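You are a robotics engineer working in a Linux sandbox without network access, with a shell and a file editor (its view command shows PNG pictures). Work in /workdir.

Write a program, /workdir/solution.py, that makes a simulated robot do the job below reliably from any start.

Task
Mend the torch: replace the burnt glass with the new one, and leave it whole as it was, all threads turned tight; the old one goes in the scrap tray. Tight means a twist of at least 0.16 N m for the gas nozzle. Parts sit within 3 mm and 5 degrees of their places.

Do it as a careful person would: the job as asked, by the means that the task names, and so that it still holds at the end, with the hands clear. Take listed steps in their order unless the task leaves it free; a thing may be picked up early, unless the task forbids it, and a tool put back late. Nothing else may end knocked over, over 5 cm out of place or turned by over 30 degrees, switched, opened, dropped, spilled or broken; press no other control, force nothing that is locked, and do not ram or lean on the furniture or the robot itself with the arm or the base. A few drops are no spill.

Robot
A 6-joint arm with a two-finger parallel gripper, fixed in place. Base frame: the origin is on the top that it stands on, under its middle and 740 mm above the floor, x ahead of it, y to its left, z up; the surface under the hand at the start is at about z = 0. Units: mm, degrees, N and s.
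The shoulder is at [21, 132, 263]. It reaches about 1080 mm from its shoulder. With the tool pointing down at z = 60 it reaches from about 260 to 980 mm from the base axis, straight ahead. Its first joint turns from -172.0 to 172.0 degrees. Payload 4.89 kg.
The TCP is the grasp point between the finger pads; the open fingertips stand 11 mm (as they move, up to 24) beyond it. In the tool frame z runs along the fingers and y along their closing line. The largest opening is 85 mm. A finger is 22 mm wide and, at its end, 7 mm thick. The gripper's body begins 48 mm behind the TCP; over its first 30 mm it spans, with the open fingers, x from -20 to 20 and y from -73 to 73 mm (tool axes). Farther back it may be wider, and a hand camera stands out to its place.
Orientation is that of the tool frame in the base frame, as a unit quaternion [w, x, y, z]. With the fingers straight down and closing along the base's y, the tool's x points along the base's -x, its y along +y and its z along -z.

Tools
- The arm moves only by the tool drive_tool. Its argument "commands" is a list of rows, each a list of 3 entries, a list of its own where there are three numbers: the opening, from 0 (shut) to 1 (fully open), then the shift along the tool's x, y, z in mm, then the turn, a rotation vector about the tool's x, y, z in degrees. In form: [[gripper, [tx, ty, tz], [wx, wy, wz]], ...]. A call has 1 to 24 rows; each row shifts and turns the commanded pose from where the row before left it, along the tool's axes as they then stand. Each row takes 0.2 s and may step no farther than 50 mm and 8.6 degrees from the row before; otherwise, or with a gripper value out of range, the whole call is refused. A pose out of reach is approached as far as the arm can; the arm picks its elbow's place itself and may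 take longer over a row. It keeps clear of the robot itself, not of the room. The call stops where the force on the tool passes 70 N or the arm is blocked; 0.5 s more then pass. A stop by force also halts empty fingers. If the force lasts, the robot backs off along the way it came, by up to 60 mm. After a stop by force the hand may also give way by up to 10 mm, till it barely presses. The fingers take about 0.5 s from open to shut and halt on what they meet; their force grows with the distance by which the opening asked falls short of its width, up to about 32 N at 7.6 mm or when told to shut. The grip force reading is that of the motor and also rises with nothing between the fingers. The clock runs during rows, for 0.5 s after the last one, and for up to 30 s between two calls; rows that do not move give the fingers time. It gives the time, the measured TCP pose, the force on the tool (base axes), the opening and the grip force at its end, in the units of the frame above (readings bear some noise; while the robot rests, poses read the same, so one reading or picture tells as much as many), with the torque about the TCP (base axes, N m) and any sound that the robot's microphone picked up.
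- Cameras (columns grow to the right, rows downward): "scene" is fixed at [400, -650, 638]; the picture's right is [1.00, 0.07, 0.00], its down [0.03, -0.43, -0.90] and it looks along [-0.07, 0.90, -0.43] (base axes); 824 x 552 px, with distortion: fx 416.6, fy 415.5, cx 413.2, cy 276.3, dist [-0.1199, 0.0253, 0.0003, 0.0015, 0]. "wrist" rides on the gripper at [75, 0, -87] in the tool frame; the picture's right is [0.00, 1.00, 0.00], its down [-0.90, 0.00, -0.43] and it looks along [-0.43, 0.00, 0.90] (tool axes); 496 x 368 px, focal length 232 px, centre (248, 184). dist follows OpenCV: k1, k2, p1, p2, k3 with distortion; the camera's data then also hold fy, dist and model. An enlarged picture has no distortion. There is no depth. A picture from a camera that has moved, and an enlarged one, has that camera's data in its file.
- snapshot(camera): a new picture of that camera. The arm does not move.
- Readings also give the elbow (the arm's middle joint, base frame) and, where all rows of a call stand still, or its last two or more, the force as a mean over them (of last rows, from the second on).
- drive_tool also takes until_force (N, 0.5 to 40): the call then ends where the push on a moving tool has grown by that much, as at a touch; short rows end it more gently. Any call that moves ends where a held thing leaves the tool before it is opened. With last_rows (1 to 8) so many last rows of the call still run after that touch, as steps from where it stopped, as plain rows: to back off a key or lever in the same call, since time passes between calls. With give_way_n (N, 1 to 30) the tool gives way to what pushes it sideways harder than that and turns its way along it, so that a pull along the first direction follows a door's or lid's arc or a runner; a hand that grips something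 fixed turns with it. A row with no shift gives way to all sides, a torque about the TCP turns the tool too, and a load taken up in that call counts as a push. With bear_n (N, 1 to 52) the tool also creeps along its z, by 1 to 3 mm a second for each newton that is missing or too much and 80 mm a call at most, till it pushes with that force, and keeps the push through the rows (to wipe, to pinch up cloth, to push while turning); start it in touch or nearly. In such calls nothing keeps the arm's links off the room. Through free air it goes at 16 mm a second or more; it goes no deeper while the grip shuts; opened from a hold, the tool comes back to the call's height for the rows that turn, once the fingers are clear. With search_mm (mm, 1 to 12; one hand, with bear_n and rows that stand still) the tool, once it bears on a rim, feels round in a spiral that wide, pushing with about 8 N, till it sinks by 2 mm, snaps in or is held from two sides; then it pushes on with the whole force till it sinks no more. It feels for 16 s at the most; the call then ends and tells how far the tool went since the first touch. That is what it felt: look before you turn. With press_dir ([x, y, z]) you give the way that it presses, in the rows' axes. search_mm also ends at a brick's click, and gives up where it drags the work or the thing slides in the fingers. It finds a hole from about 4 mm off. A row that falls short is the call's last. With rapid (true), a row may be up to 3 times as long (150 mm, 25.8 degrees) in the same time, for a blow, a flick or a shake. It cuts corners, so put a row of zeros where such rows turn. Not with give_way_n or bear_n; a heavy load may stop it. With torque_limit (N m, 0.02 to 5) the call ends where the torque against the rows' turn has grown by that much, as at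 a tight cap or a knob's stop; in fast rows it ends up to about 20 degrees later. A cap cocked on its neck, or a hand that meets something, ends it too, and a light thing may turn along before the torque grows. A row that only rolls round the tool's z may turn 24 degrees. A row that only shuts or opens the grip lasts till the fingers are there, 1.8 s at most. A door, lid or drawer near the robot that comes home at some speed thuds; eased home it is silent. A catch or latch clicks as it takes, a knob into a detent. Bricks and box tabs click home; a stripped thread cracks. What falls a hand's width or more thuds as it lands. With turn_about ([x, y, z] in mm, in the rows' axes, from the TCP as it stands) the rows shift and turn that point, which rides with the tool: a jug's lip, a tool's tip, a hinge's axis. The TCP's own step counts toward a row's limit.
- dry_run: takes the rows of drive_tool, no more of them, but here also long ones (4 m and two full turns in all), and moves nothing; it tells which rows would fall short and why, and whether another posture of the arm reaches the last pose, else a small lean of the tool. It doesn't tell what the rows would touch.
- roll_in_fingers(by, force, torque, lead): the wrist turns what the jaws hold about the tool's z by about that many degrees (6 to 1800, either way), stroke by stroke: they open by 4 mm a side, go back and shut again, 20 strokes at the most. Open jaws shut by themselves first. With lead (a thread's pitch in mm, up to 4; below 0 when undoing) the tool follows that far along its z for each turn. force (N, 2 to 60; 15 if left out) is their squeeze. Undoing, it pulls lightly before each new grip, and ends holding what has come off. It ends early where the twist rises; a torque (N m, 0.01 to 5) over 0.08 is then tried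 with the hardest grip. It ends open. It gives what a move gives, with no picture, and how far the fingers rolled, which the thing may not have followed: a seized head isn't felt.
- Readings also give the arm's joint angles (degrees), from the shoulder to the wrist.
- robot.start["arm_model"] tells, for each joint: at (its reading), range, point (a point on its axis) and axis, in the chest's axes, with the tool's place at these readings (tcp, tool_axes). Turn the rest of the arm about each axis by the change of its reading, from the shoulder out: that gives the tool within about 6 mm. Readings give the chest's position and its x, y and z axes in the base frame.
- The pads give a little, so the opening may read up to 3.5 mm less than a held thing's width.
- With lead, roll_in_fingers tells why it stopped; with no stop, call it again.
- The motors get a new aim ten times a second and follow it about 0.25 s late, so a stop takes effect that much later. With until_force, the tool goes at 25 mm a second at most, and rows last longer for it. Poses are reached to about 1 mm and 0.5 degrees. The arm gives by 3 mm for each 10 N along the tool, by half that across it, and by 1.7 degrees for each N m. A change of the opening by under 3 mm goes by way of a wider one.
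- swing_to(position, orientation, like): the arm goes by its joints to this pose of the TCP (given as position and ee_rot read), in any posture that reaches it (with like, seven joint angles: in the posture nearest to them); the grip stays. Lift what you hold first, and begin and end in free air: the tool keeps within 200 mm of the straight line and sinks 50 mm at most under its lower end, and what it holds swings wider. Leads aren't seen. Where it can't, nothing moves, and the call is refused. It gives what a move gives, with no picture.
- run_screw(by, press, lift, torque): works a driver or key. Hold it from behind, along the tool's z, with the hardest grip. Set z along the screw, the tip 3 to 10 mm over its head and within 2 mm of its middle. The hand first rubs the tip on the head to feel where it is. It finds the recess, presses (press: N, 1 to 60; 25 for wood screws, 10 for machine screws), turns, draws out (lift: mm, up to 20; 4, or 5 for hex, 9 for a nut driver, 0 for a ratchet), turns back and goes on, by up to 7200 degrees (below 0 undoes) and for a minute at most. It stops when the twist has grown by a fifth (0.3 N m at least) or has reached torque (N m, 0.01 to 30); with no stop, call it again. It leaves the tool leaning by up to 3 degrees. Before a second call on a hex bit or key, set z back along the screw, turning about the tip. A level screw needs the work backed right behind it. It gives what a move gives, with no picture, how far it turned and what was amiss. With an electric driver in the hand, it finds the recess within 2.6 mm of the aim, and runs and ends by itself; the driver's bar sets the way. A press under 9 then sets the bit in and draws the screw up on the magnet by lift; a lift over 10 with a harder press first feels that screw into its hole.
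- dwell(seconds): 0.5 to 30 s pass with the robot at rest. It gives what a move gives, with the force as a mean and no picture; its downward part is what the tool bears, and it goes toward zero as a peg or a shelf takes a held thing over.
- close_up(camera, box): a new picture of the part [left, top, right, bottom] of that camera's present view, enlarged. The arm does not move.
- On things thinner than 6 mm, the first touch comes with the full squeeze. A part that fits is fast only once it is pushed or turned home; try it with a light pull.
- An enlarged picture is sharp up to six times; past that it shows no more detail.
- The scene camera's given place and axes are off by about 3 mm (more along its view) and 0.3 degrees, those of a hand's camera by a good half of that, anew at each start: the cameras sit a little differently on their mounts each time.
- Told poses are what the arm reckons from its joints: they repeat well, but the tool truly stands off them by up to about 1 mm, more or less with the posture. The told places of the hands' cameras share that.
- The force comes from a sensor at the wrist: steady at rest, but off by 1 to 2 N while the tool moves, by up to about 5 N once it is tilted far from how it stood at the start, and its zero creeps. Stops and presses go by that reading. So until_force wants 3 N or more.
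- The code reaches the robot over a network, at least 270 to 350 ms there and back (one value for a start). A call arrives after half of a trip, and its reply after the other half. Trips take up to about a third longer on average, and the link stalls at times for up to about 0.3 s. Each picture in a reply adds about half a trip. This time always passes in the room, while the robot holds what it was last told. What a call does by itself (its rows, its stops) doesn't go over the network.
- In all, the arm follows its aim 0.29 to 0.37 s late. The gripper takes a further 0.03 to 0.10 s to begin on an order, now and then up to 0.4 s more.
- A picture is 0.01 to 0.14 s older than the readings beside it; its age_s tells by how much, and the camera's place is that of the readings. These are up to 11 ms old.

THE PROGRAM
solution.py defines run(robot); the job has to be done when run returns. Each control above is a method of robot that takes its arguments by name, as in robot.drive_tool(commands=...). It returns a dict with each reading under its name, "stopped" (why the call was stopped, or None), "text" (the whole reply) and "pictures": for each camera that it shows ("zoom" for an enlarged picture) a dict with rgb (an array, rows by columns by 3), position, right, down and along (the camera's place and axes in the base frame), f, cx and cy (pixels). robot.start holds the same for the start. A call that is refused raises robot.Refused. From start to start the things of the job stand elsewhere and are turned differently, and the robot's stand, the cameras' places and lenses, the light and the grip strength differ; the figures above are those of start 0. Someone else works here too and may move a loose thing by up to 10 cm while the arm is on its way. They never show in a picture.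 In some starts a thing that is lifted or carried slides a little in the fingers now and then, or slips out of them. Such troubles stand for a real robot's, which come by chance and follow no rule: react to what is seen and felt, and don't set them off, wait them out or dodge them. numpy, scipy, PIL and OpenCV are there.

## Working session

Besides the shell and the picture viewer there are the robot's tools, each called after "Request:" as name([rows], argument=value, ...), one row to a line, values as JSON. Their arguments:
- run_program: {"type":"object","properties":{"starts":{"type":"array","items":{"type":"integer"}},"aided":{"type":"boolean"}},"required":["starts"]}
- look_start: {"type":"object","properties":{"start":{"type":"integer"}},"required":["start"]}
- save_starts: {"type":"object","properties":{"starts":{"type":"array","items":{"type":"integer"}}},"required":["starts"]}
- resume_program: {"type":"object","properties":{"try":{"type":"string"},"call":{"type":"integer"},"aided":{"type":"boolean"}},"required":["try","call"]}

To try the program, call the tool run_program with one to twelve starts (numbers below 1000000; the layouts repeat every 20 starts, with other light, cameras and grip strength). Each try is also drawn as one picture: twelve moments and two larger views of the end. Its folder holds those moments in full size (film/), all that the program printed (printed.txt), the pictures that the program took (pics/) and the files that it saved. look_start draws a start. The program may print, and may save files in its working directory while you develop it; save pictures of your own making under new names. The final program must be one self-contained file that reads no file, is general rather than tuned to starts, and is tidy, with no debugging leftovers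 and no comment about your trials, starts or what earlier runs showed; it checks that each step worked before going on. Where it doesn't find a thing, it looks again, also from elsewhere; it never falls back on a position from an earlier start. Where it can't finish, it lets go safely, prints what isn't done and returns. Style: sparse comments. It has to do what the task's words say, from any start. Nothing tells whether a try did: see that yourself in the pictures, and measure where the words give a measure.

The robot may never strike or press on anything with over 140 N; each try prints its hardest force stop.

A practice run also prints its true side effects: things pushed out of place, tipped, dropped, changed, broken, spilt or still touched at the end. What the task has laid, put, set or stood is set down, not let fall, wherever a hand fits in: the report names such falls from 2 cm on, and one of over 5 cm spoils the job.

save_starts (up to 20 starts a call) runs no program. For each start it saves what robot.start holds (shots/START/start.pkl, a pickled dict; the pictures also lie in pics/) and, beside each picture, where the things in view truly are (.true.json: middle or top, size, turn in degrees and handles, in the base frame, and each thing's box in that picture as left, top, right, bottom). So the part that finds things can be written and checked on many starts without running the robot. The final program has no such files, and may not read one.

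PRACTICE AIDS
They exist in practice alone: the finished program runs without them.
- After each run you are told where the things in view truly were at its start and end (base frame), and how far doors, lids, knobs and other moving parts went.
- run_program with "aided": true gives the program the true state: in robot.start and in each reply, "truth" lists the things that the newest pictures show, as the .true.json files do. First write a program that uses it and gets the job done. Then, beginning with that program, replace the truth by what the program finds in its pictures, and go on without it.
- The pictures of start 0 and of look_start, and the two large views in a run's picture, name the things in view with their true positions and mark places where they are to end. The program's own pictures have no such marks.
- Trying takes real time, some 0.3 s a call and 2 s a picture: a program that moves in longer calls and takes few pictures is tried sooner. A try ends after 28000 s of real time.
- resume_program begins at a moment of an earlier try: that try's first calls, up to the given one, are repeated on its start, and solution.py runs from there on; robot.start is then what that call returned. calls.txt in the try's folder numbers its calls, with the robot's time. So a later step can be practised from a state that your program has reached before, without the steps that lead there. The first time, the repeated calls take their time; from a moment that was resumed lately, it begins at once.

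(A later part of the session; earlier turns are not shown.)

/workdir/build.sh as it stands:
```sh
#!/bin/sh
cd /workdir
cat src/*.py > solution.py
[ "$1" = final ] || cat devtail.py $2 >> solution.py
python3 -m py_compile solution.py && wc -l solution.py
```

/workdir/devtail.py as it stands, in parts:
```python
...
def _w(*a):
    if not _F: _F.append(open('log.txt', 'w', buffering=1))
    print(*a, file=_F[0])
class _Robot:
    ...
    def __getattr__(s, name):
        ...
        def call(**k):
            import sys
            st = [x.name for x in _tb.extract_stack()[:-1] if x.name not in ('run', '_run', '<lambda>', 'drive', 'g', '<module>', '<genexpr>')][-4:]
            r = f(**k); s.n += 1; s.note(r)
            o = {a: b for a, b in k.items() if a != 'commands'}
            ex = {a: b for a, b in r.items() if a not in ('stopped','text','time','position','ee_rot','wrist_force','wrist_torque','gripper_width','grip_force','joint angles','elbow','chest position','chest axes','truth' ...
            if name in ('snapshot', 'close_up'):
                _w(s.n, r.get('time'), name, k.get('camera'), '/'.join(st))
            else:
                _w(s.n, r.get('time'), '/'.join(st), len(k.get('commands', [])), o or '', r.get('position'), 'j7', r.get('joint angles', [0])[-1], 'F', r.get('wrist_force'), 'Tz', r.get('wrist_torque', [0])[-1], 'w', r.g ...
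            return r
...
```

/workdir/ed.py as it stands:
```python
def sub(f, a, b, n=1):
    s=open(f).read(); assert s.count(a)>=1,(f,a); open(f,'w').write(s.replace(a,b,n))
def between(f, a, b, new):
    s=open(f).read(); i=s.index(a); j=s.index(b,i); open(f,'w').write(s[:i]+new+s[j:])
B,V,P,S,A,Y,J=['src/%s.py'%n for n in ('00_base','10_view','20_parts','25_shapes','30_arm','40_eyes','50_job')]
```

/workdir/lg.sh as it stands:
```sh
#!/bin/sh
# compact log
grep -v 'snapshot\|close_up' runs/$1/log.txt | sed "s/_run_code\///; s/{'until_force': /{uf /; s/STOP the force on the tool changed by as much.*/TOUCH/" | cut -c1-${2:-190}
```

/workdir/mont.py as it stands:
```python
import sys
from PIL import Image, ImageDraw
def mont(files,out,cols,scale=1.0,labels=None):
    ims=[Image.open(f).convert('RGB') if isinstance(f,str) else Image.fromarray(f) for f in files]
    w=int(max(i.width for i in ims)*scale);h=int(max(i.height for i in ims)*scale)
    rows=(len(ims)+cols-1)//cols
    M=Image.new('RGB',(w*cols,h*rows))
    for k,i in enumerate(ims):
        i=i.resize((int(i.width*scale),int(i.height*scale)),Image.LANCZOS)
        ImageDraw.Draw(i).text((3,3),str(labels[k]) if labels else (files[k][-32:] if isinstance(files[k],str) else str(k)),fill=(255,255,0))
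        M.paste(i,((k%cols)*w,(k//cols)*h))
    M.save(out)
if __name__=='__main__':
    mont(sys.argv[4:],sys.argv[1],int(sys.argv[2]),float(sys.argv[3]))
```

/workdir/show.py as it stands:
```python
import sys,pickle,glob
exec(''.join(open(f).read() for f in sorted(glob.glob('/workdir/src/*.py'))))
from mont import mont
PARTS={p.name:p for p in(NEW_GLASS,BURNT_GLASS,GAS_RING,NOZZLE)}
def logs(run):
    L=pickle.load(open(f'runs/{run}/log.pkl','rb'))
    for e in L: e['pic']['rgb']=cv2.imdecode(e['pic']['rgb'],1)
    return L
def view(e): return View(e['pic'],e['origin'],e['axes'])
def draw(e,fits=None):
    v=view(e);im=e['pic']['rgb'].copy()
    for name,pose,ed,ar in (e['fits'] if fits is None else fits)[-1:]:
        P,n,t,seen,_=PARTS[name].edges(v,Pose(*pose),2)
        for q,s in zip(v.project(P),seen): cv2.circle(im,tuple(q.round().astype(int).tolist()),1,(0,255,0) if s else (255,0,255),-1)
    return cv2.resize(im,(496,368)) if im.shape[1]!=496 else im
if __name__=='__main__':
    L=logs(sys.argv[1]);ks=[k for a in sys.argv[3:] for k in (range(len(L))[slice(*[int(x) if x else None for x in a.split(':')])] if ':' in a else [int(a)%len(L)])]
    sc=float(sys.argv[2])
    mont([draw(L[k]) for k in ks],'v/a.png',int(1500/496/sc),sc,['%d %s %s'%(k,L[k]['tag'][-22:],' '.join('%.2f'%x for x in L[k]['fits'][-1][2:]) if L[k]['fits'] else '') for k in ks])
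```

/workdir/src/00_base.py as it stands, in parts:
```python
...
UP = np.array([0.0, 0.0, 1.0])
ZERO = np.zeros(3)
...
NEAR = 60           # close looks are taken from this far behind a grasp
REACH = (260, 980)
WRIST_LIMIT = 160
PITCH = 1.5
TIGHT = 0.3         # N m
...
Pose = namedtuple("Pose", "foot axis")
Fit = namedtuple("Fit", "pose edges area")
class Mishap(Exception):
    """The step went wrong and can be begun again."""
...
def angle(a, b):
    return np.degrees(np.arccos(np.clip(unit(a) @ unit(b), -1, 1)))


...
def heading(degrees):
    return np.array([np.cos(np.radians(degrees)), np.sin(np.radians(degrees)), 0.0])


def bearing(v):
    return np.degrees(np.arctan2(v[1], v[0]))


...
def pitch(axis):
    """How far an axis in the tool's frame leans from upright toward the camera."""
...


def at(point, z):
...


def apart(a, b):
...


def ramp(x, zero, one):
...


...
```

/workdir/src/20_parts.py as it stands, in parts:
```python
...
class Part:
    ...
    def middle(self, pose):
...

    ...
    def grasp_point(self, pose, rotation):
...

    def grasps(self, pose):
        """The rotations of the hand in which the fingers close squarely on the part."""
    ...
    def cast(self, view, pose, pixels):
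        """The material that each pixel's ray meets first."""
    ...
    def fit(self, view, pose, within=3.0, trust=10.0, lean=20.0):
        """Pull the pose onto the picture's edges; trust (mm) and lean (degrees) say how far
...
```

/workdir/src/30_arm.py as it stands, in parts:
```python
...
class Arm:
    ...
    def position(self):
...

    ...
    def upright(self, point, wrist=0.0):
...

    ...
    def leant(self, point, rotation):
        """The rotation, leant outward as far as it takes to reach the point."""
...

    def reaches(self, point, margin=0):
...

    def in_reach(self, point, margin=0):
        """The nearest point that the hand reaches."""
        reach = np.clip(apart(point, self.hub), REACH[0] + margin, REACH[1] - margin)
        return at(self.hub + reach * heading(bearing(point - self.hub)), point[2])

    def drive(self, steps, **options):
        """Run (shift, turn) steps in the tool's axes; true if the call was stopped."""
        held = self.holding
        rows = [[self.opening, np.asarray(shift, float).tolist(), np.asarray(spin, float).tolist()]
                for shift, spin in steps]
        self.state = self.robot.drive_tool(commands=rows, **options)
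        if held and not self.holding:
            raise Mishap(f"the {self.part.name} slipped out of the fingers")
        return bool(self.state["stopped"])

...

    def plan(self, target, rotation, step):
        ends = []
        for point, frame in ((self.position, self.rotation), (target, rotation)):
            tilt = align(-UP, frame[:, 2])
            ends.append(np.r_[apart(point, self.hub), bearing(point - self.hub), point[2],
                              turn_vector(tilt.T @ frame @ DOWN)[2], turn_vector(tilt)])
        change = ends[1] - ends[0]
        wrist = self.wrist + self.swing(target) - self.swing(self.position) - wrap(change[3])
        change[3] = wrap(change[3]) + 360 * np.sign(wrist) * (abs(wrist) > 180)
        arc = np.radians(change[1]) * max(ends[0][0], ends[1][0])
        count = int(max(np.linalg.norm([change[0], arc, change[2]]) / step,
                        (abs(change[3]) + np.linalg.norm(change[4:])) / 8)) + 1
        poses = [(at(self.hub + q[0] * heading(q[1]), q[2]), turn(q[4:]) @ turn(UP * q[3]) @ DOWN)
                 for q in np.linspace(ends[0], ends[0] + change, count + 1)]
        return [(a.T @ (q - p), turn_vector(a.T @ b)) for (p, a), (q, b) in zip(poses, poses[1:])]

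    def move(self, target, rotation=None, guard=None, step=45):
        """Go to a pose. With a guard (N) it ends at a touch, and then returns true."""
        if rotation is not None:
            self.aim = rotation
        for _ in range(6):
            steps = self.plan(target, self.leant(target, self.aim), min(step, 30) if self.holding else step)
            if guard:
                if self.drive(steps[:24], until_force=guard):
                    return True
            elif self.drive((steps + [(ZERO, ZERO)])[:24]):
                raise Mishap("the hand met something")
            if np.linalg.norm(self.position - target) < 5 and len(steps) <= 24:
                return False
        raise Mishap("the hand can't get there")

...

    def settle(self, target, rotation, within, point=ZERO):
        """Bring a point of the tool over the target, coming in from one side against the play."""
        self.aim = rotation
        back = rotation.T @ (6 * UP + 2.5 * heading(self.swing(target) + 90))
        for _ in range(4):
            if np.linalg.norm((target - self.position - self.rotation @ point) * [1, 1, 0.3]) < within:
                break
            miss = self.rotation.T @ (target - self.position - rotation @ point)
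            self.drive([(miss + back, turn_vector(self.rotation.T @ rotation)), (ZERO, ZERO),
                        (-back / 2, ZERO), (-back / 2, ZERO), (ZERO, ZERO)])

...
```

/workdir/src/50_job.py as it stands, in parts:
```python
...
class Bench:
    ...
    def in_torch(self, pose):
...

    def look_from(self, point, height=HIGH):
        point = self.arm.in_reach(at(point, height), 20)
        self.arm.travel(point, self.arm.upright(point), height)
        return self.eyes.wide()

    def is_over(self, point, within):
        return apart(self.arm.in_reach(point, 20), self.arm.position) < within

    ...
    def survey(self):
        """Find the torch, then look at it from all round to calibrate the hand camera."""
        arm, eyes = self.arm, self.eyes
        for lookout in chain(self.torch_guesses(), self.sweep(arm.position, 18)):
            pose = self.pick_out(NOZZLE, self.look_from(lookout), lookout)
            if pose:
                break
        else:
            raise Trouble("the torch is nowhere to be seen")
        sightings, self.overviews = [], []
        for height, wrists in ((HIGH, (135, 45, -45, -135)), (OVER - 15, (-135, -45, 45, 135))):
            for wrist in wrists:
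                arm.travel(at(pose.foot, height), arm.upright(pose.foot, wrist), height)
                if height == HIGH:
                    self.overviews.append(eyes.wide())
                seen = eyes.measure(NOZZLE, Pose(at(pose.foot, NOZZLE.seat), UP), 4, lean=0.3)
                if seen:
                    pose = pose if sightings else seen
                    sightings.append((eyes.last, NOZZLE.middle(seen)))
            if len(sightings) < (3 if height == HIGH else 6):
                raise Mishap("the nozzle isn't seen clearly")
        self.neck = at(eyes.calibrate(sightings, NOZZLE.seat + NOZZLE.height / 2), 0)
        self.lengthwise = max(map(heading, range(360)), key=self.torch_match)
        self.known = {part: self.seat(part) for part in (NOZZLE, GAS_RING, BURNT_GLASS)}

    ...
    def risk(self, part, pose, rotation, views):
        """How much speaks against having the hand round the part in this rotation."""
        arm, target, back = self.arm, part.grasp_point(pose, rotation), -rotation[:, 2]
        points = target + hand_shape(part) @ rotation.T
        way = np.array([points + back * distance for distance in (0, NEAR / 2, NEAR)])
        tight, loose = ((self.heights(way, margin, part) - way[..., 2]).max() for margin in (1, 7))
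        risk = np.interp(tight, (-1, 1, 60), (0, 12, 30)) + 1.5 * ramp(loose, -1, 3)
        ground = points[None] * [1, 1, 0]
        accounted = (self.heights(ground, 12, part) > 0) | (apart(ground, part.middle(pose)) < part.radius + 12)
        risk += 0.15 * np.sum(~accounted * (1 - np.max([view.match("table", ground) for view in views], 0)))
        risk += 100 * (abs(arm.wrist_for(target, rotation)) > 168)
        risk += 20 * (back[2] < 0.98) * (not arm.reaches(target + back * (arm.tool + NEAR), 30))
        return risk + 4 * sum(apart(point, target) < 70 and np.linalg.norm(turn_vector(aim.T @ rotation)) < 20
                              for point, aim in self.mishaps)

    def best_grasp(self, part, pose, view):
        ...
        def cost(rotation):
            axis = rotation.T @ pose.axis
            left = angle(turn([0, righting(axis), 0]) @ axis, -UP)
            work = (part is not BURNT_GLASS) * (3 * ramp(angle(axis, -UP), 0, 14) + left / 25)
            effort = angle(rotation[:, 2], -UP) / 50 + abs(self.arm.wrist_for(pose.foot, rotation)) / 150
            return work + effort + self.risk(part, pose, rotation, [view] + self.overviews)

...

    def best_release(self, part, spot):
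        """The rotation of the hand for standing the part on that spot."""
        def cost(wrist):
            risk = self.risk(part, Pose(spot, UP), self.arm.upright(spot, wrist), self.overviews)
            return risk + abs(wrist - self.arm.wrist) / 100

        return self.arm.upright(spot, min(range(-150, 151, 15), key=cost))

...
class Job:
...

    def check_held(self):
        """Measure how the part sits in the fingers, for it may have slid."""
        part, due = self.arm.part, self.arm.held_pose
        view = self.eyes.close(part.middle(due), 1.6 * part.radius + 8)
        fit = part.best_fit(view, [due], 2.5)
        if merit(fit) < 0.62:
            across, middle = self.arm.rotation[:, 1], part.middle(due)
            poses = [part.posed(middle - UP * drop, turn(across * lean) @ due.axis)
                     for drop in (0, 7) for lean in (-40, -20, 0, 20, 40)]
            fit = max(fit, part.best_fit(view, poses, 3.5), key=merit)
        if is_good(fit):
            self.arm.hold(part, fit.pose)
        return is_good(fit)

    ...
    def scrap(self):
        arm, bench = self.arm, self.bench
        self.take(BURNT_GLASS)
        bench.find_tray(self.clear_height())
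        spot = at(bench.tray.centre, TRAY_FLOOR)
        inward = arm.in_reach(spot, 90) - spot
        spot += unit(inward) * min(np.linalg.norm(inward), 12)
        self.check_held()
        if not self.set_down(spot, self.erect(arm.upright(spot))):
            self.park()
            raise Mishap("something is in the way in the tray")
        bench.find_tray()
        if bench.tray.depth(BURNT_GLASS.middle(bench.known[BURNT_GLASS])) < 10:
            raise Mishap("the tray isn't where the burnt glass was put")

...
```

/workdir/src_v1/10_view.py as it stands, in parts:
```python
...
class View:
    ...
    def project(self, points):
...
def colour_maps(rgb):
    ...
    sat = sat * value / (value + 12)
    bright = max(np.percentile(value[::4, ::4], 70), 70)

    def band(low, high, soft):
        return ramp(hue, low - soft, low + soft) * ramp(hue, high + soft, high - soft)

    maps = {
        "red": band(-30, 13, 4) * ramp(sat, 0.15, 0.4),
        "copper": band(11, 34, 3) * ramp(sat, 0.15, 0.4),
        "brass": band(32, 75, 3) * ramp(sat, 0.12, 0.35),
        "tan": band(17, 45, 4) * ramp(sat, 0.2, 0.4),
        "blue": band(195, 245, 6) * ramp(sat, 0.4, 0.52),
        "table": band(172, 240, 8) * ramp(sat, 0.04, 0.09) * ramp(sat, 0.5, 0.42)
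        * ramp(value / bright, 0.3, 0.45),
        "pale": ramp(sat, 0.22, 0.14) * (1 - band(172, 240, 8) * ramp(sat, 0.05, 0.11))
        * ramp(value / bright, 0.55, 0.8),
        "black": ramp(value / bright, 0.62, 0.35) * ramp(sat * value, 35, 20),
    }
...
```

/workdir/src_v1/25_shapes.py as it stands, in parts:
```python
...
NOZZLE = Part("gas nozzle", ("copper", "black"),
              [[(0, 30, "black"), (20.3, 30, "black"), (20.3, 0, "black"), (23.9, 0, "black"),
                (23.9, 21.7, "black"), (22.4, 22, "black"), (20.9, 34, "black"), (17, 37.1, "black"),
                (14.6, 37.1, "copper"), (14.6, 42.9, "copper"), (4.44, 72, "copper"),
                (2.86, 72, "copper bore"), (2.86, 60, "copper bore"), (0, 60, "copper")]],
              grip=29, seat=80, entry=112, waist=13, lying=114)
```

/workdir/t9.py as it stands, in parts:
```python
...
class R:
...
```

View /workdir/v/a.png

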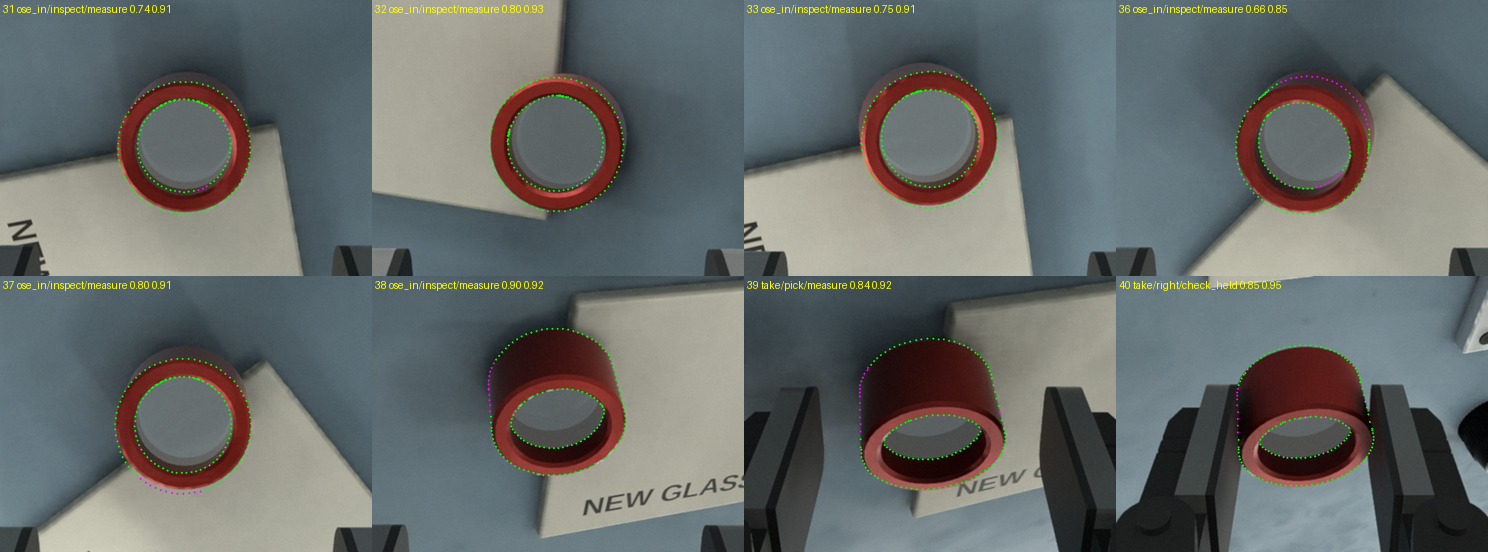

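```bash
cd /workdir && python3 - <<'E'
from ed import *
sub(B,'REACH = (260, 980)\n','REACH = (260, 980)\nHIGH_REACH = (400, 960)\n')
between(A,'    def in_reach','    def drive','''    def nearest(self, point, reach):
        """The nearest point within that span of distances from the hub."""
        return at(self.hub + np.clip(apart(point, self.hub), *reach) * heading(bearing(point - self.hub)), point[2])

    def rows(self, steps):
        return [[self.opening, np.asarray(shift, float).tolist(), np.asarray(spin, float).tolist()]
                for shift, spin in steps]

''')
between(A,'        rows = [[self.opening','        if held and','        self.state = self.robot.drive_tool(commands=self.rows(steps), **options)\n')
sub(A,'def plan(self, target, rotation, step):','def plan(self, target, rotation, step, spin=8):')
sub(A,'np.linalg.norm(change[4:])) / 8)) + 1','np.linalg.norm(change[4:])) / spin)) + 1')
between(A,'    def move(','    def settle','''    def can_approach(self, target, rotation):
        rotation = self.leant(target, rotation)
        steps = self.plan(target - NEAR * rotation[:, 2], rotation, 400, 60) + [(UP * (NEAR + 3), ZERO)]
        return "fall short" not in self.robot.dry_run(commands=self.rows(steps))["text"]

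    def move(self, target, rotation=None, guard=None, step=45, roughly=False):
        """Go to a pose, or roughly: as far as the arm can. With a guard (N) it ends at a touch,
        and then returns true."""
        if rotation is not None:
            self.aim = rotation
        for _ in range(6):
            steps = self.plan(target, self.leant(target, self.aim), min(step, 30) if self.holding else step)
            if guard:
                if self.drive(steps[:24], until_force=guard):
                    return True
            elif self.drive((steps + [(ZERO, ZERO)])[:24]):
                raise Mishap("the hand met something")
            if len(steps) <= 24 and (roughly or np.linalg.norm(self.position - target) < 5):
                return False
        raise Mishap("the hand can't get there")

    def rise(self, z, guard=None):
        return self.position[2] < z - 5 and self.move(at(self.position, z), guard=guard, roughly=True)

    def travel(self, target, rotation, height):
        """Up to a clear height, across, and down again."""
        height = max(height, target[2])
        if apart(self.position, target) > 15 or angle(self.rotation[:, 0], rotation[:, 0]) > 15:
            self.rise(height)
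            self.move(at(target, height), rotation, roughly=True)
        if np.linalg.norm(self.position - target) > 3 or rotation is not self.aim:
            self.move(target, rotation, roughly=True)

''')
sub(J,'self.arm.in_reach(at(point, height), 20)','self.arm.nearest(at(point, height), HIGH_REACH)')
sub(J,'self.arm.in_reach(point, 20), self.arm.position','self.arm.nearest(point, HIGH_REACH), self.arm.position')
sub(J,'arm.in_reach(spot, 90) - spot','arm.nearest(spot, (350, 890)) - spot')
sub(J,'''        risk += 20 * (back[2] < 0.98) * (not arm.reaches(target + back * (arm.tool + NEAR), 30))
''','')
between(J,'            return work + effort','    def best_release','''            end_on = 1.5 * (6 < pitch(axis) < 45)   # the camera would look along the axis
            return work + effort + end_on + self.risk(part, pose, rotation, [view] + self.overviews)

        if self.in_torch(pose):
            return self.arm.upright(self.neck)
        rotations = sorted(part.grasps(pose), key=cost)[:60]
        return next((r for r in rotations if self.arm.can_approach(part.grasp_point(pose, r), r)), rotations[0])

''')
sub('devtail.py',"            if name in ('snapshot', 'close_up'):","            if name == 'dry_run': _w(s.n, 'dry', r['text'][:90])\n            elif name in ('snapshot', 'close_up'):")
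E
grep -n 'in_reach' src/*.py; ./build.sh dev
```

```text
1329 solution.py
```

Request:
run_program(starts=[7,4,5,9,10,11,13,14,17,18,36,35], aided=true)

```text
start 7: the program ran to its end; ended at 438 s after 228 calls; force stops 0; side effects: none; picture: runs/019_start7/film.png
truly, at the start (base frame, mm): new glass middle [213.0, 299.0, 13.0], turned -54.0 degrees; gas nozzle middle [420.0, 255.0, 116.0], turned 0.0 degrees; scrap top [745.0, 198.0, 4.0], turned -11.0 degrees; leaflet middle [341.0, 535.0, 133.0], turned 14.0 degrees
truly, at the end (base frame, mm): new glass middle [420.0, 255.0, 91.0], turned -67.0 degrees; brass gas ring middle [420.0, 255.0, 103.0], turned -55.0 degrees; gas nozzle middle [420.0, 110.0, 36.0], turned 11.0 degrees; burnt glass middle [744.0, 198.0, 13.0], turned -12.0 degrees; scrap top [745.0, 198.0, 4.0], turned -11.0 degrees; leaflet middle [341.0, 535.0, 133.0], turned 14.0 degrees
While fitting the gas ring: the brass gas ring isn't between the fingers.
Gave up screwing the gas nozzle tight: the gas nozzle is nowhere to be seen.
Not done: screwing the gas nozzle tight.
calls 228 pics 93 real 607

start 4: the program ran to its end; ended at 494 s after 363 calls; force stops 0; side effects: none; picture: runs/019_start4/film.png
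truly, at the start (base frame, mm): new glass middle [305.0, 134.0, 9.0], turned -101.0 degrees; gas nozzle middle [570.0, 255.0, 116.0], turned 0.0 degrees; scrap top [890.0, 303.0, 4.0], turned 33.0 degrees
truly, at the end (base frame, mm): new glass middle [570.0, 255.0, 91.0], turned 72.0 degrees; brass gas ring middle [570.0, 256.0, 103.0], turned 1.0 degrees; gas nozzle middle [570.0, 110.0, 36.0], turned 12.0 degrees; burnt glass middle [890.0, 303.0, 13.0], turned -2.0 degrees; scrap top [890.0, 303.0, 4.0], turned 33.0 degrees; leaflet middle [541.0, 583.0, 133.0], turned 11.0 degrees
While fitting the new glass: the hand can't get there.
Gave up screwing the gas nozzle tight: the gas nozzle is nowhere to be seen.
Not done: screwing the gas nozzle tight.
calls 363 pics 92 real 644

start 5: the program ran to its end; ended at 441 s after 226 calls; force stops 0; side effects: none; picture: runs/019_start5/film.png
truly, at the start (base frame, mm): new glass middle [484.0, 0.0, 9.0], turned -106.0 degrees; gas nozzle middle [470.0, 155.0, 116.0], turned 0.0 degrees; scrap top [746.0, 335.0, 4.0], turned 0.0 degrees
truly, at the end (base frame, mm): gas nozzle middle [470.0, 155.0, 116.0], turned 25.0 degrees; burnt glass middle [746.0, 335.0, 13.0], turned 13.0 degrees; scrap top [746.0, 335.0, 4.0], turned 0.0 degrees; leaflet middle [372.0, 431.0, 133.0], turned 7.0 degrees
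While fitting the gas ring: the brass gas ring isn't between the fingers.
The torch is mended.
calls 226 pics 60 real 525

start 9: the program ran to its end; ended at 529 s after 275 calls; force stops 0; side effects: none; picture: runs/019_start9/film.png
truly, at the start (base frame, mm): new glass middle [508.0, 60.0, 9.0], turned 119.0 degrees; gas nozzle middle [420.0, 255.0, 116.0], turned 0.0 degrees; scrap top [723.0, 338.0, 4.0], turned -6.0 degrees; leaflet middle [344.0, 536.0, 133.0], turned -11.0 degrees
truly, at the end (base frame, mm): new glass middle [420.0, 255.0, 91.0], turned 149.0 degrees; brass gas ring middle [421.0, 254.0, 103.0], turned 1.0 degrees; gas nozzle middle [420.0, 110.0, 36.0], turned -112.0 degrees; burnt glass middle [723.0, 337.0, 13.0], turned 1.0 degrees; scrap top [723.0, 338.0, 4.0], turned -6.0 degrees; leaflet middle [344.0, 536.0, 133.0], turned -11.0 degrees
While taking off the gas nozzle: the gas nozzle slipped out of the fingers.
Gave up screwing the gas nozzle tight: the gas nozzle is nowhere to be seen.
Not done: screwing the gas nozzle tight.
calls 275 pics 117 real 768

start 10: the program ran to its end; ended at 449 s after 238 calls; force stops 0; side effects: none; picture: runs/019_start10/film.png
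truly, at the start (base frame, mm): new glass middle [405.0, 332.0, 9.0], turned -40.0 degrees; gas nozzle middle [520.0, 255.0, 116.0], turned 0.0 degrees; scrap top [843.0, 254.0, 4.0], turned 31.0 degrees
truly, at the end (base frame, mm): new glass middle [520.0, 255.0, 91.0], turned 142.0 degrees; brass gas ring middle [520.0, 255.0, 103.0], turned -2.0 degrees; gas nozzle middle [521.0, 110.0, 36.0], turned 12.0 degrees; burnt glass middle [843.0, 254.0, 13.0], turned -33.0 degrees; scrap top [843.0, 254.0, 4.0], turned 31.0 degrees; leaflet middle [522.0, 494.0, 133.0], turned 2.0 degrees
While putting the burnt glass in the scrap tray: the burnt glass slipped out of the fingers.
Gave up screwing the gas nozzle tight: the gas nozzle is nowhere to be seen.
Not done: screwing the gas nozzle tight.
calls 238 pics 103 real 628

start 11: the program ran to its end; ended at 415 s after 199 calls; force stops 0; side effects: none; picture: runs/019_start11/film.png
truly, at the start (base frame, mm): new glass middle [884.0, -181.0, 9.0], turned 162.0 degrees; gas nozzle middle [630.0, -255.0, 116.0], turned 180.0 degrees; scrap top [321.0, -288.0, 4.0], turned -179.0 degrees
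truly, at the end (base frame, mm): gas nozzle middle [630.0, -255.0, 116.0], turned -147.0 degrees; burnt glass middle [322.0, -288.0, 13.0], turned 149.0 degrees; scrap top [321.0, -288.0, 4.0], turned -179.0 degrees; leaflet middle [632.0, -593.0, 133.0], turned 173.0 degrees; scrap tray middle [321.0, -288.0, 13.0], turned -179.0 degrees
The torch is mended.
calls 199 pics 52 real 450

start 13: the program ran to its end; ended at 424 s after 205 calls; force stops 0; side effects: none; picture: runs/019_start13/film.png
truly, at the start (base frame, mm): new glass middle [428.0, -300.0, 9.0], turned 128.0 degrees; gas nozzle middle [583.0, -223.0, 116.0], turned -45.0 degrees; scrap top [794.0, -413.0, 4.0], turned -47.0 degrees; leaflet middle [661.0, 14.0, 133.0], turned -39.0 degrees
truly, at the end (base frame, mm): gas nozzle middle [583.0, -223.0, 116.0], turned -26.0 degrees; burnt glass middle [794.0, -414.0, 13.0], turned -47.0 degrees; scrap top [794.0, -413.0, 4.0], turned -47.0 degrees; leaflet middle [661.0, 14.0, 133.0], turned -39.0 degrees; scrap tray middle [794.0, -413.0, 13.0], turned -47.0 degrees
The torch is mended.
calls 205 pics 54 real 497

start 14: the program ran to its end; ended at 474 s after 235 calls; force stops 0; side effects: none; picture: runs/019_start14/film.png
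truly, at the start (base frame, mm): new glass middle [257.0, 294.0, 9.0], turned -49.0 degrees; gas nozzle middle [370.0, 155.0, 116.0], turned 0.0 degrees; scrap top [660.0, 85.0, 4.0], turned -31.0 degrees
truly, at the end (base frame, mm): gas nozzle middle [370.0, 155.0, 116.0], turned 30.0 degrees; burnt glass middle [660.0, 85.0, 13.0], turned -9.0 degrees; scrap top [660.0, 85.0, 4.0], turned -31.0 degrees; scrap tray middle [660.0, 85.0, 13.0], turned -31.0 degrees; leaflet middle [456.0, 518.0, 133.0], turned 12.0 degrees
The torch is mended.
calls 235 pics 69 real 555

start 17: the program ran to its end; ended at 448 s after 243 calls; force stops 0; side effects: none; picture: runs/019_start17/film.png
truly, at the start (base frame, mm): new glass middle [471.0, 27.0, 9.0], turned 103.0 degrees; gas nozzle middle [520.0, 205.0, 116.0], turned 0.0 degrees; scrap top [823.0, 259.0, 4.0], turned 3.0 degrees
truly, at the end (base frame, mm): new glass middle [520.0, 205.0, 91.0], turned 124.0 degrees; brass gas ring middle [520.0, 205.0, 103.0], turned -60.0 degrees; gas nozzle middle [565.0, 60.0, 36.0], turned 7.0 degrees; burnt glass middle [823.0, 259.0, 13.0], turned 0.0 degrees; scrap top [823.0, 259.0, 4.0], turned 3.0 degrees
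While fitting the gas ring: the brass gas ring isn't between the fingers.
Gave up screwing the gas nozzle tight: the gas nozzle is nowhere to be seen.
Not done: screwing the gas nozzle tight.
calls 243 pics 111 real 672

start 18: the program ran to its end; ended at 414 s after 225 calls; force stops 0; side effects: none; picture: runs/019_start18/film.png
truly, at the start (base frame, mm): new glass middle [505.0, 80.0, 9.0], turned -111.0 degrees; gas nozzle middle [570.0, 205.0, 116.0], turned 0.0 degrees; scrap top [915.0, 293.0, 4.0], turned 7.0 degrees
truly, at the end (base frame, mm): new glass middle [570.0, 205.0, 91.0], turned -95.0 degrees; brass gas ring middle [570.0, 205.0, 103.0], turned -8.0 degrees; gas nozzle middle [605.0, 60.0, 36.0], turned 7.0 degrees; burnt glass middle [903.0, 290.0, 13.0], turned -6.0 degrees; scrap top [915.0, 293.0, 4.0], turned 7.0 degrees
Gave up screwing the gas nozzle tight: the gas nozzle is nowhere to be seen.
Not done: screwing the gas nozzle tight.
calls 225 pics 99 real 590

start 36: the program ran to its end; ended at 460 s after 309 calls; force stops 0; side effects: none; picture: runs/019_start36/film.png
truly, at the start (base frame, mm): new glass middle [305.0, 173.0, 12.0], turned -173.0 degrees; gas nozzle middle [520.0, 105.0, 116.0], turned 0.0 degrees; scrap top [796.0, 250.0, 4.0], turned -6.0 degrees; leaflet middle [593.0, 464.0, 133.0], turned -9.0 degrees
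truly, at the end (base frame, mm): new glass middle [520.0, 105.0, 91.0], turned -141.0 degrees; brass gas ring middle [520.0, 105.0, 103.0], turned 8.0 degrees; gas nozzle middle [520.0, -40.0, 36.0], turned 15.0 degrees; burnt glass middle [795.0, 251.0, 13.0], turned 13.0 degrees; scrap top [796.0, 250.0, 4.0], turned -6.0 degrees; leaflet middle [593.0, 464.0, 133.0], turned -9.0 degrees; swab carton middle [30.0, 490.0, 23.0], turned 7.0 degrees
Gave up screwing the gas nozzle tight: the gas nozzle is nowhere to be seen.
Not done: screwing the gas nozzle tight.
calls 309 pics 97 real 645

start 35: the program ran to its end; ended at 417 s after 209 calls; force stops 0; side effects: none; picture: runs/019_start35/film.png
truly, at the start (base frame, mm): new glass middle [278.0, -259.0, 9.0], turned 49.0 degrees; gas nozzle middle [255.0, -570.0, 116.0], turned -90.0 degrees; scrap top [278.0, -924.0, 4.0], turned -91.0 degrees; leaflet middle [480.0, -515.0, 133.0], turned -95.0 degrees
truly, at the end (base frame, mm): gas nozzle middle [255.0, -570.0, 116.0], turned -66.0 degrees; burnt glass middle [276.0, -915.0, 13.0], turned -92.0 degrees; scrap top [278.0, -924.0, 4.0], turned -91.0 degrees; leaflet middle [480.0, -515.0, 133.0], turned -95.0 degrees
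The torch is mended.
calls 209 pics 54 real 494
```

```bash
cd /workdir; ./lg.sh 019_start18 150 | awk '/sits/{n=NR} {a[NR]=$0} END{for(i=n;i<n+22;i++)print a[i]}'; for s in 7 4 9 10 17 36; do echo == $s; ./lg.sh 019_start$s 120 | awk '/sits/{n=NR} {a[NR]=$0} END{for(i=n+2;i<n+8;i++)print a[i]}' | grep 'fit '; done
```

```text
159 282.2 sits/inspect/travel/move 2  [570.5, 205.0, 185.2] j7 0.0 F [-0.4, -0.6, -0.3] Tz -0.02 w 47.1  
    fit 49 brass gas ring [569.85 205.23 103.12] lean 0.6 e 0.93 a 0.93 ([570.0, 205.0, 103.0], 0)
161 284.7 look_from/travel/rise/move 4  [570.8, 205.4, 320.4] j7 0.3 F [-1.0, -0.2, -0.7] Tz -0.04 w 47.1  
162 286.7 find/look_from/travel/move 5  [604.9, 59.5, 319.1] j7 0.0 F [-0.4, 0.2, 0.0] Tz -0.03 w 47.1  
    fit 51 gas nozzle [604.4   59.79  35.79] lean 0.1 e 0.89 a 0.42 ([605.0, 60.0, 36.0], 0)
    fit 52 gas nozzle [572.74 213.63  54.33] lean 7.0 e 0.28 a 0.05 ([605.0, 60.0, 36.0], 0)
    fit 53 gas nozzle [592.95 253.75  20.14] lean 106.9 e 0.47 a 0.01 ([605.0, 60.0, 36.0], 0)
    fit 54 gas nozzle [885.   295.75  16.16] lean 108.4 e 0.34 a 0.10 ([605.0, 60.0, 36.0], 0)
169 299.0 find/look_from/travel/move 7  [612.5, 283.8, 319.7] j7 -0.1 F [-0.4, -0.8, 0.0] Tz -0.02 w 47.1  
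    fit 57 gas nozzle [562.24 218.6  121.38] lean 4.2 e 0.28 a 0.03 ([605.0, 60.0, 36.0], 0)
    fit 58 gas nozzle [678.86 453.67  25.38] lean 114.0 e 0.41 a 0.08 ([605.0, 60.0, 36.0], 0)
    fit 59 gas nozzle [604.53  60.28  35.58] lean 0.2 e 0.93 a 0.80 ([605.0, 60.0, 36.0], 0)
174 309.7 find/look_from/travel/move 7  [604.2, 59.9, 320.4] j7 0.2 F [-0.6, 0.6, -0.3] Tz -0.01 w 47.1  
    fit 61 gas nozzle [604.24  60.02  35.97] lean 0.1 e 0.89 a 0.44 ([605.0, 60.0, 36.0], 0)
    fit 62 gas nozzle [584.28 235.18  16.9 ] lean 76.8 e 0.37 a 0.05 ([605.0, 60.0, 36.0], 0)
    fit 63 gas nozzle [578.78 237.33  18.7 ] lean 129.7 e 0.47 a 0.11 ([605.0, 60.0, 36.0], 0)
    fit 64 gas nozzle [899.32 275.9   16.46] lean 114.3 e 0.45 a 0.14 ([605.0, 60.0, 36.0], 0)
180 322.8 find/look_from/travel/move 5  [570.4, 204.9, 319.9] j7 -0.1 F [-0.5, 0.3, 0.3] Tz -0.02 w 47.1  
    fit 66 gas nozzle [564.9  208.21  23.7 ] lean 92.1 e 0.34 a 0.04 ([605.0, 60.0, 36.0], 0)
    fit 67 gas nozzle [604.47  60.29  36.04] lean 0.1 e 0.93 a 0.74 ([605.0, 60.0, 36.0], 0)
184 330.8 find/look_from/travel/move 5  [604.5, 60.0, 319.6] j7 -0.1 F [-0.5, 0.2, -0.6] Tz -0.01 w 47.1  
    fit 69 gas nozzle [604.54  60.19  36.  ] lean 0.1 e 0.89 a 0.44 ([605.0, 60.0, 36.0], 0)
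== 7
    fit 54 gas nozzle [419.44 110.37  36.26] lean 0.2 e 0.94 a 0.46 ([420.0, 110.0, 36.0], 0)
    fit 57 gas nozzle [424.58 246.97  36.58] lean 6.0 e 0.33 a 0.07 ([420.0, 110.0, 36.0], 0)
    fit 58 gas nozzle [442.42 520.16  18.43] lean 126.7 e 0.42 a 0.10 ([420.0, 110.0, 36.0], 0)
== 4
    fit 56 gas nozzle [570.16 108.82  35.91] lean 0.1 e 0.92 a 0.45 ([570.0, 110.0, 36.0], 0)
    fit 59 gas nozzle [594.43 253.52  22.35] lean 100.2 e 0.24 a 0.03 ([570.0, 110.0, 36.0], 0)
    fit 60 gas nozzle [688.7  559.14  19.21] lean 137.9 e 0.44 a 0.25 ([570.0, 110.0, 36.0], 0)
== 9
    fit 59 gas nozzle [420.36 109.51  35.85] lean 0.0 e 0.80 a 0.33 ([420.0, 110.0, 36.0], 0)
    fit 60 gas nozzle [415.3  229.5  124.67] lean 3.8 e 0.34 a 0.03 ([420.0, 110.0, 36.0], 0)
    fit 61 gas nozzle [433.87 285.83  20.6 ] lean 128.9 e 0.51 a 0.15 ([420.0, 110.0, 36.0], 0)
    fit 62 gas nozzle [567.7  258.07  22.31] lean 122.1 e 0.27 a 0.42 ([420.0, 110.0, 36.0], 0)
== 10
    fit 51 gas nozzle [520.86 110.22  35.76] lean 0.1 e 0.94 a 0.45 ([521.0, 110.0, 36.0], 0)
    fit 54 gas nozzle [515.88 239.64 124.54] lean 7.9 e 0.30 a 0.05 ([521.0, 110.0, 36.0], 0)
    fit 55 gas nozzle [520.84 110.06  35.8 ] lean 0.2 e 0.90 a 0.47 ([521.0, 110.0, 36.0], 0)
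== 17
    fit 53 gas nozzle [565.32  59.37  36.52] lean 0.1 e 0.87 a 0.42 ([565.0, 60.0, 36.0], 0)
    fit 54 gas nozzle [508.21 228.26  15.91] lean 99.5 e 0.31 a 0.07 ([565.0, 60.0, 36.0], 0)
    fit 55 gas nozzle [805.07 261.47  19.65] lean 116.3 e 0.37 a 0.09 ([565.0, 60.0, 36.0], 0)
== 36
    fit 53 gas nozzle [519.57 -40.6   36.72] lean 0.0 e 0.89 a 0.44 ([520.0, -40.0, 36.0], 0)
    fit 54 gas nozzle [514.22  84.53 121.91] lean 2.9 e 0.23 a 0.07 ([520.0, -40.0, 36.0], 0)
    fit 55 gas nozzle [554.01 141.98  17.9 ] lean 76.8 e 0.28 a 0.02 ([520.0, -40.0, 36.0], 0)
    fit 56 gas nozzle [672.6  111.12  17.79] lean 127.2 e 0.27 a 0.40 ([520.0, -40.0, 36.0], 0)
```

```bash
cd /workdir && cat > t13.py <<'E'
from show import *
from PIL import Image
rows=[]
for run,k in (('019_start18',51),('019_start9',59),('019_start18',59),('019_start5',None)):
    L=logs(run)
    if k is None: k=[i for i,e in enumerate(L) if e['fits'] and e['fits'][-1][0]=='gas nozzle' and 'pick_out' in e['tag']][-1]
    e=L[k];v=view(e);pose=Pose(*e['fits'][-1][1])
    px=np.stack(np.meshgrid(*map(np.arange,v.size)),-1);f=NOZZLE.cast(v,pose,px)
    for c in ('copper','black'):
        own=f==NOZZLE.materials.index(c);print(run,k,c,own.sum(),v.colour[c][own].mean().round(2),'rgb',np.percentile(v.rgb[own],[25,50,75],axis=0).round().tolist())
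    c=v.project(NOZZLE.middle(pose)).astype(int);sl=np.s_[max(c[1]-80,0):c[1]+80,max(c[0]-80,0):c[0]+80]
    g=lambda m:np.dstack([m*255]*3).astype(np.uint8)
    rows.append(np.vstack([cv2.resize(x[sl],(240,240)) for x in (e['pic']['rgb'],g(v.colour['copper']),g(v.colour['black']))]))
Image.fromarray(np.hstack(rows)).save('v/a.png')
E
python3 t13.py
```

```text
019_start18 51 copper 2127 0.43 rgb [[63.0, 51.0, 43.0], [75.0, 57.0, 48.0], [83.0, 71.0, 65.0]]
019_start18 51 black 3298 0.86 rgb [[15.0, 15.0, 17.0], [31.0, 38.0, 44.0], [47.0, 55.0, 63.0]]
019_start9 59 copper 2164 0.33 rgb [[55.0, 47.0, 40.0], [65.0, 52.0, 45.0], [79.0, 66.0, 60.0]]
019_start9 59 black 3254 0.85 rgb [[11.0, 11.0, 12.0], [27.0, 31.0, 36.0], [42.0, 49.0, 55.0]]
019_start18 59 copper 2906 0.8 rgb [[78.0, 54.0, 38.0], [85.0, 58.0, 42.0], [91.0, 66.0, 54.0]]
019_start18 59 black 4765 0.95 rgb [[13.0, 15.0, 17.0], [17.0, 20.0, 25.0], [29.0, 34.0, 40.0]]
019_start5 54 copper 2117 0.56 rgb [[49.0, 36.0, 28.0], [56.0, 42.0, 34.0], [67.0, 54.0, 45.0]]
019_start5 54 black 3281 0.9 rgb [[9.0, 8.0, 8.0], [21.0, 24.0, 27.0], [34.0, 39.0, 43.0]]
```

View /workdir/v/a.png

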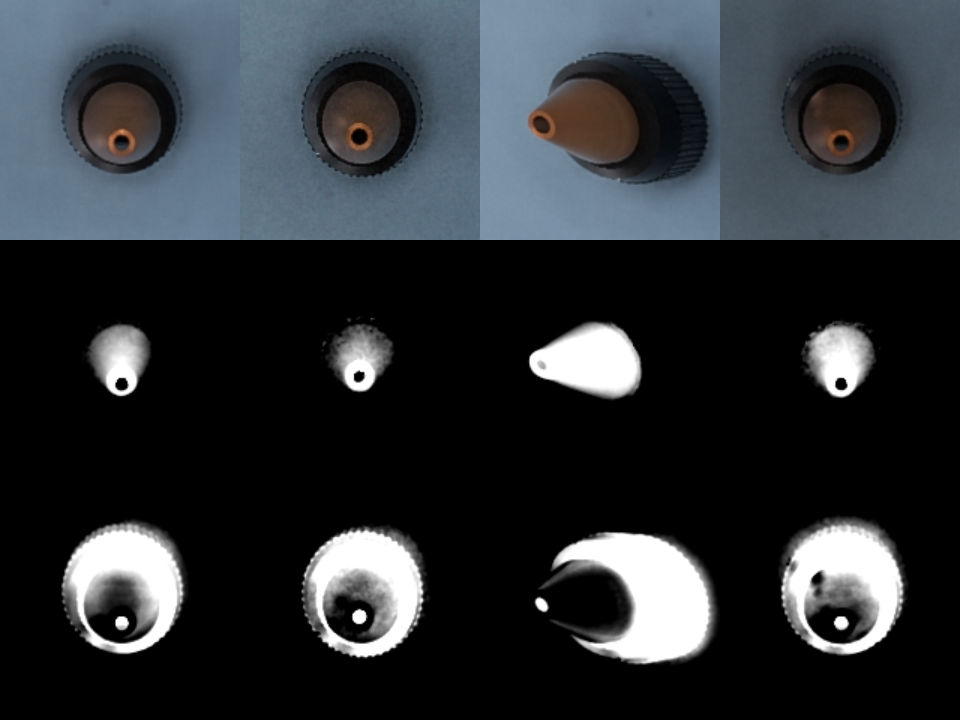

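```bash
cd /workdir && cat > t14.py <<'E'
# margins of logged fits, recomputed with the present colour maps
from show import *
import os,collections
from multiprocessing import Pool
def one(run):
    out=[]
    for k,e in enumerate(logs(run)):
        if not e['fits']: continue
        name,pose,ed,ar=e['fits'][0];p=PARTS[name];pose=Pose(*pose);t=e['truth'].get(name)
        d=np.linalg.norm((p.middle(pose)-t['centre'])*[1,1,.3]) if t else 999
        v=view(e);f=p.fit(v,pose,1.0,lean=.3) if ed else Fit(pose,0,0)
        tag=[x for x in ('pick_out','survey','sits','inspect','check_held','pick') if x in e['tag']][0]
        out.append((run,k,name,tag,d<7,f.edges,f.area))
    return out
if __name__=='__main__':
    runs=[r for a in sys.argv[1:] for r in sorted(os.listdir('runs')) if r.startswith(a)]
    R=[x for o in Pool(os.cpu_count()).map(one,runs) for x in o]
    G=collections.defaultdict(list)
    for r in R: G[r[2],r[3],r[4]].append(r)
    for key in sorted(G):
        g=G[key];e=np.array([x[5] for x in g]);a=np.array([x[6] for x in g]);m=np.minimum(e,a)
        w=[g[i] for i in (np.argsort(m)[:2] if key[2] else np.argsort(-m)[:2])]
        print('%-14s %-10s %-5s n%3d'%(*key,len(g)),'e %.2f %.2f'%(e.min() if key[2] else e.max(),np.median(e)),'a %.2f %.2f'%(a.min() if key[2] else a.max(),np.median(a)),' '.join('%s:%d(%.2f %.2f)'%(x[0].replace('_start','/'),x[1],x[5],x[6]) for x in w))
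E
nproc; time python3 t14.py 016 019
```

```text
2
brass gas ring check_held True  n 58 e 0.79 0.85 a 0.93 0.96 016/7:22(0.79 0.97) 019/5:22(0.80 0.97)
brass gas ring inspect    True  n 42 e 0.79 0.85 a 0.88 0.93 019/10:44(0.79 0.88) 019/17:39(0.81 0.89)
brass gas ring pick       False n  3 e 0.00 0.00 a 0.00 0.00 019/17:40(0.00 0.00) 019/5:41(0.00 0.00)
brass gas ring pick       True  n 39 e 0.81 0.85 a 0.92 0.94 019/14:36(0.81 0.94) 019/13:42(0.82 0.94)
brass gas ring pick_out   False n  1 e 0.88 0.88 a 0.99 0.99 019/5:44(0.88 0.99)
brass gas ring pick_out   True  n 24 e 0.78 0.90 a 0.91 0.99 019/5:39(0.78 1.00) 019/7:39(0.84 0.99)
brass gas ring sits       True  n 38 e 0.87 0.94 a 0.92 0.94 019/36:50(0.87 0.93) 019/17:50(0.89 0.93)
burnt glass    check_held True  n 20 e 0.60 0.75 a 0.78 0.82 019/10:32(0.60 0.79) 016/8:28(0.64 0.81)
burnt glass    inspect    True  n 22 e 0.70 0.77 a 0.78 0.81 019/17:24(0.70 0.79) 019/4:25(0.72 0.81)
burnt glass    pick       True  n 21 e 0.62 0.68 a 0.75 0.80 019/17:25(0.62 0.75) 019/18:27(0.62 0.78)
burnt glass    pick_out   True  n  1 e 0.94 0.94 a 0.84 0.84 019/10:27(0.94 0.84)
gas nozzle     check_held True  n 46 e 0.50 0.72 a 0.82 0.93 016/8:52(0.50 0.96) 016/7:18(0.52 0.89)
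gas nozzle     inspect    True  n 34 e 0.77 0.89 a 0.82 0.87 019/9:22(0.77 0.84) 019/9:27(0.88 0.82)
gas nozzle     pick       True  n 34 e 0.53 0.70 a 0.82 0.93 016/8:50(0.53 0.91) 019/36:17(0.56 0.91)
gas nozzle     pick_out   False n182 e 0.97 0.36 a 0.86 0.08 019/10:62(0.97 0.82) 019/9:114(0.49 0.45)
gas nozzle     pick_out   True  n101 e 0.79 0.94 a 0.32 0.60 019/9:89(0.79 0.32) 019/9:103(0.81 0.33)
gas nozzle     sits       True  n 12 e 0.83 0.86 a 0.85 0.88 019/14:68(0.83 0.87) 016/6:52(0.84 0.86)
gas nozzle     survey     True  n160 e 0.81 0.92 a 0.56 0.79 019/18:4(0.91 0.56) 019/17:6(0.95 0.57)
new glass      check_held True  n 52 e 0.59 0.86 a 0.80 0.93 016/6:35(0.59 0.96) 016/2:37(0.60 0.93)
new glass      inspect    True  n 31 e 0.72 0.91 a 0.80 0.91 019/36:32(0.72 0.92) 016/16:33(0.74 0.91)
new glass      pick       True  n 23 e 0.63 0.87 a 0.81 0.92 019/4:36(0.63 0.89) 019/36:34(0.64 0.81)
new glass      pick_out   True  n 30 e 0.87 0.93 a 0.88 0.97 019/18:32(0.87 0.89) 019/36:30(0.94 0.88)
new glass      sits       True  n 41 e 0.76 0.81 a 0.92 0.95 019/18:41(0.76 0.93) 019/13:37(0.77 0.95)
real	0m21.877s
user	0m35.252s
sys	0m1.922s
```

```bash
cd /workdir && python3 - <<'E'
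from ed import *
sub(V,'''        "copper": band(11, 34, 3) * ramp(sat, 0.15, 0.4),
''','''        "copper": np.maximum(band(11, 34, 3) * ramp(sat, 0.15, 0.4),
                             band(8, 42, 4) * ramp(sat, 0.04, 0.18) * ramp(value / bright, 0.85, 0.62)),
''')
E
python3 t14.py 016 019 | grep nozzle; python3 t9.py | tail -22 | cut -c1-120; python3 show.py 016_start8 0.75 50:54
```

```text
gas nozzle     check_held True  n 46 e 0.50 0.73 a 0.85 0.95 019/14:67(0.50 0.95) 016/7:18(0.53 0.90)
gas nozzle     inspect    True  n 34 e 0.85 0.90 a 0.86 0.89 019/9:22(0.85 0.87) 019/35:49(0.91 0.86)
gas nozzle     pick       True  n 34 e 0.54 0.68 a 0.86 0.95 019/14:65(0.54 0.94) 016/8:50(0.55 0.93)
gas nozzle     pick_out   False n182 e 0.97 0.36 a 0.86 0.11 019/10:62(0.97 0.82) 019/9:114(0.49 0.45)
gas nozzle     pick_out   True  n101 e 0.73 0.94 a 0.68 0.83 019/9:72(0.93 0.68) 019/9:81(0.93 0.69)
gas nozzle     sits       True  n 12 e 0.84 0.87 a 0.86 0.88 016/2:54(0.84 0.88) 016/6:52(0.84 0.88)
gas nozzle     survey     True  n160 e 0.65 0.91 a 0.76 0.87 019/11:8(0.65 0.80) 019/18:4(0.84 0.76)Traceback (most recent call last):
  File "/workdir/t9.py", line 8, in <module>
    t=time.time();g=list(j.torch_guesses())
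                         ^^^^^^^^^^^^^^^
AttributeError: 'Job' object has no attribute 'torch_guesses'
```

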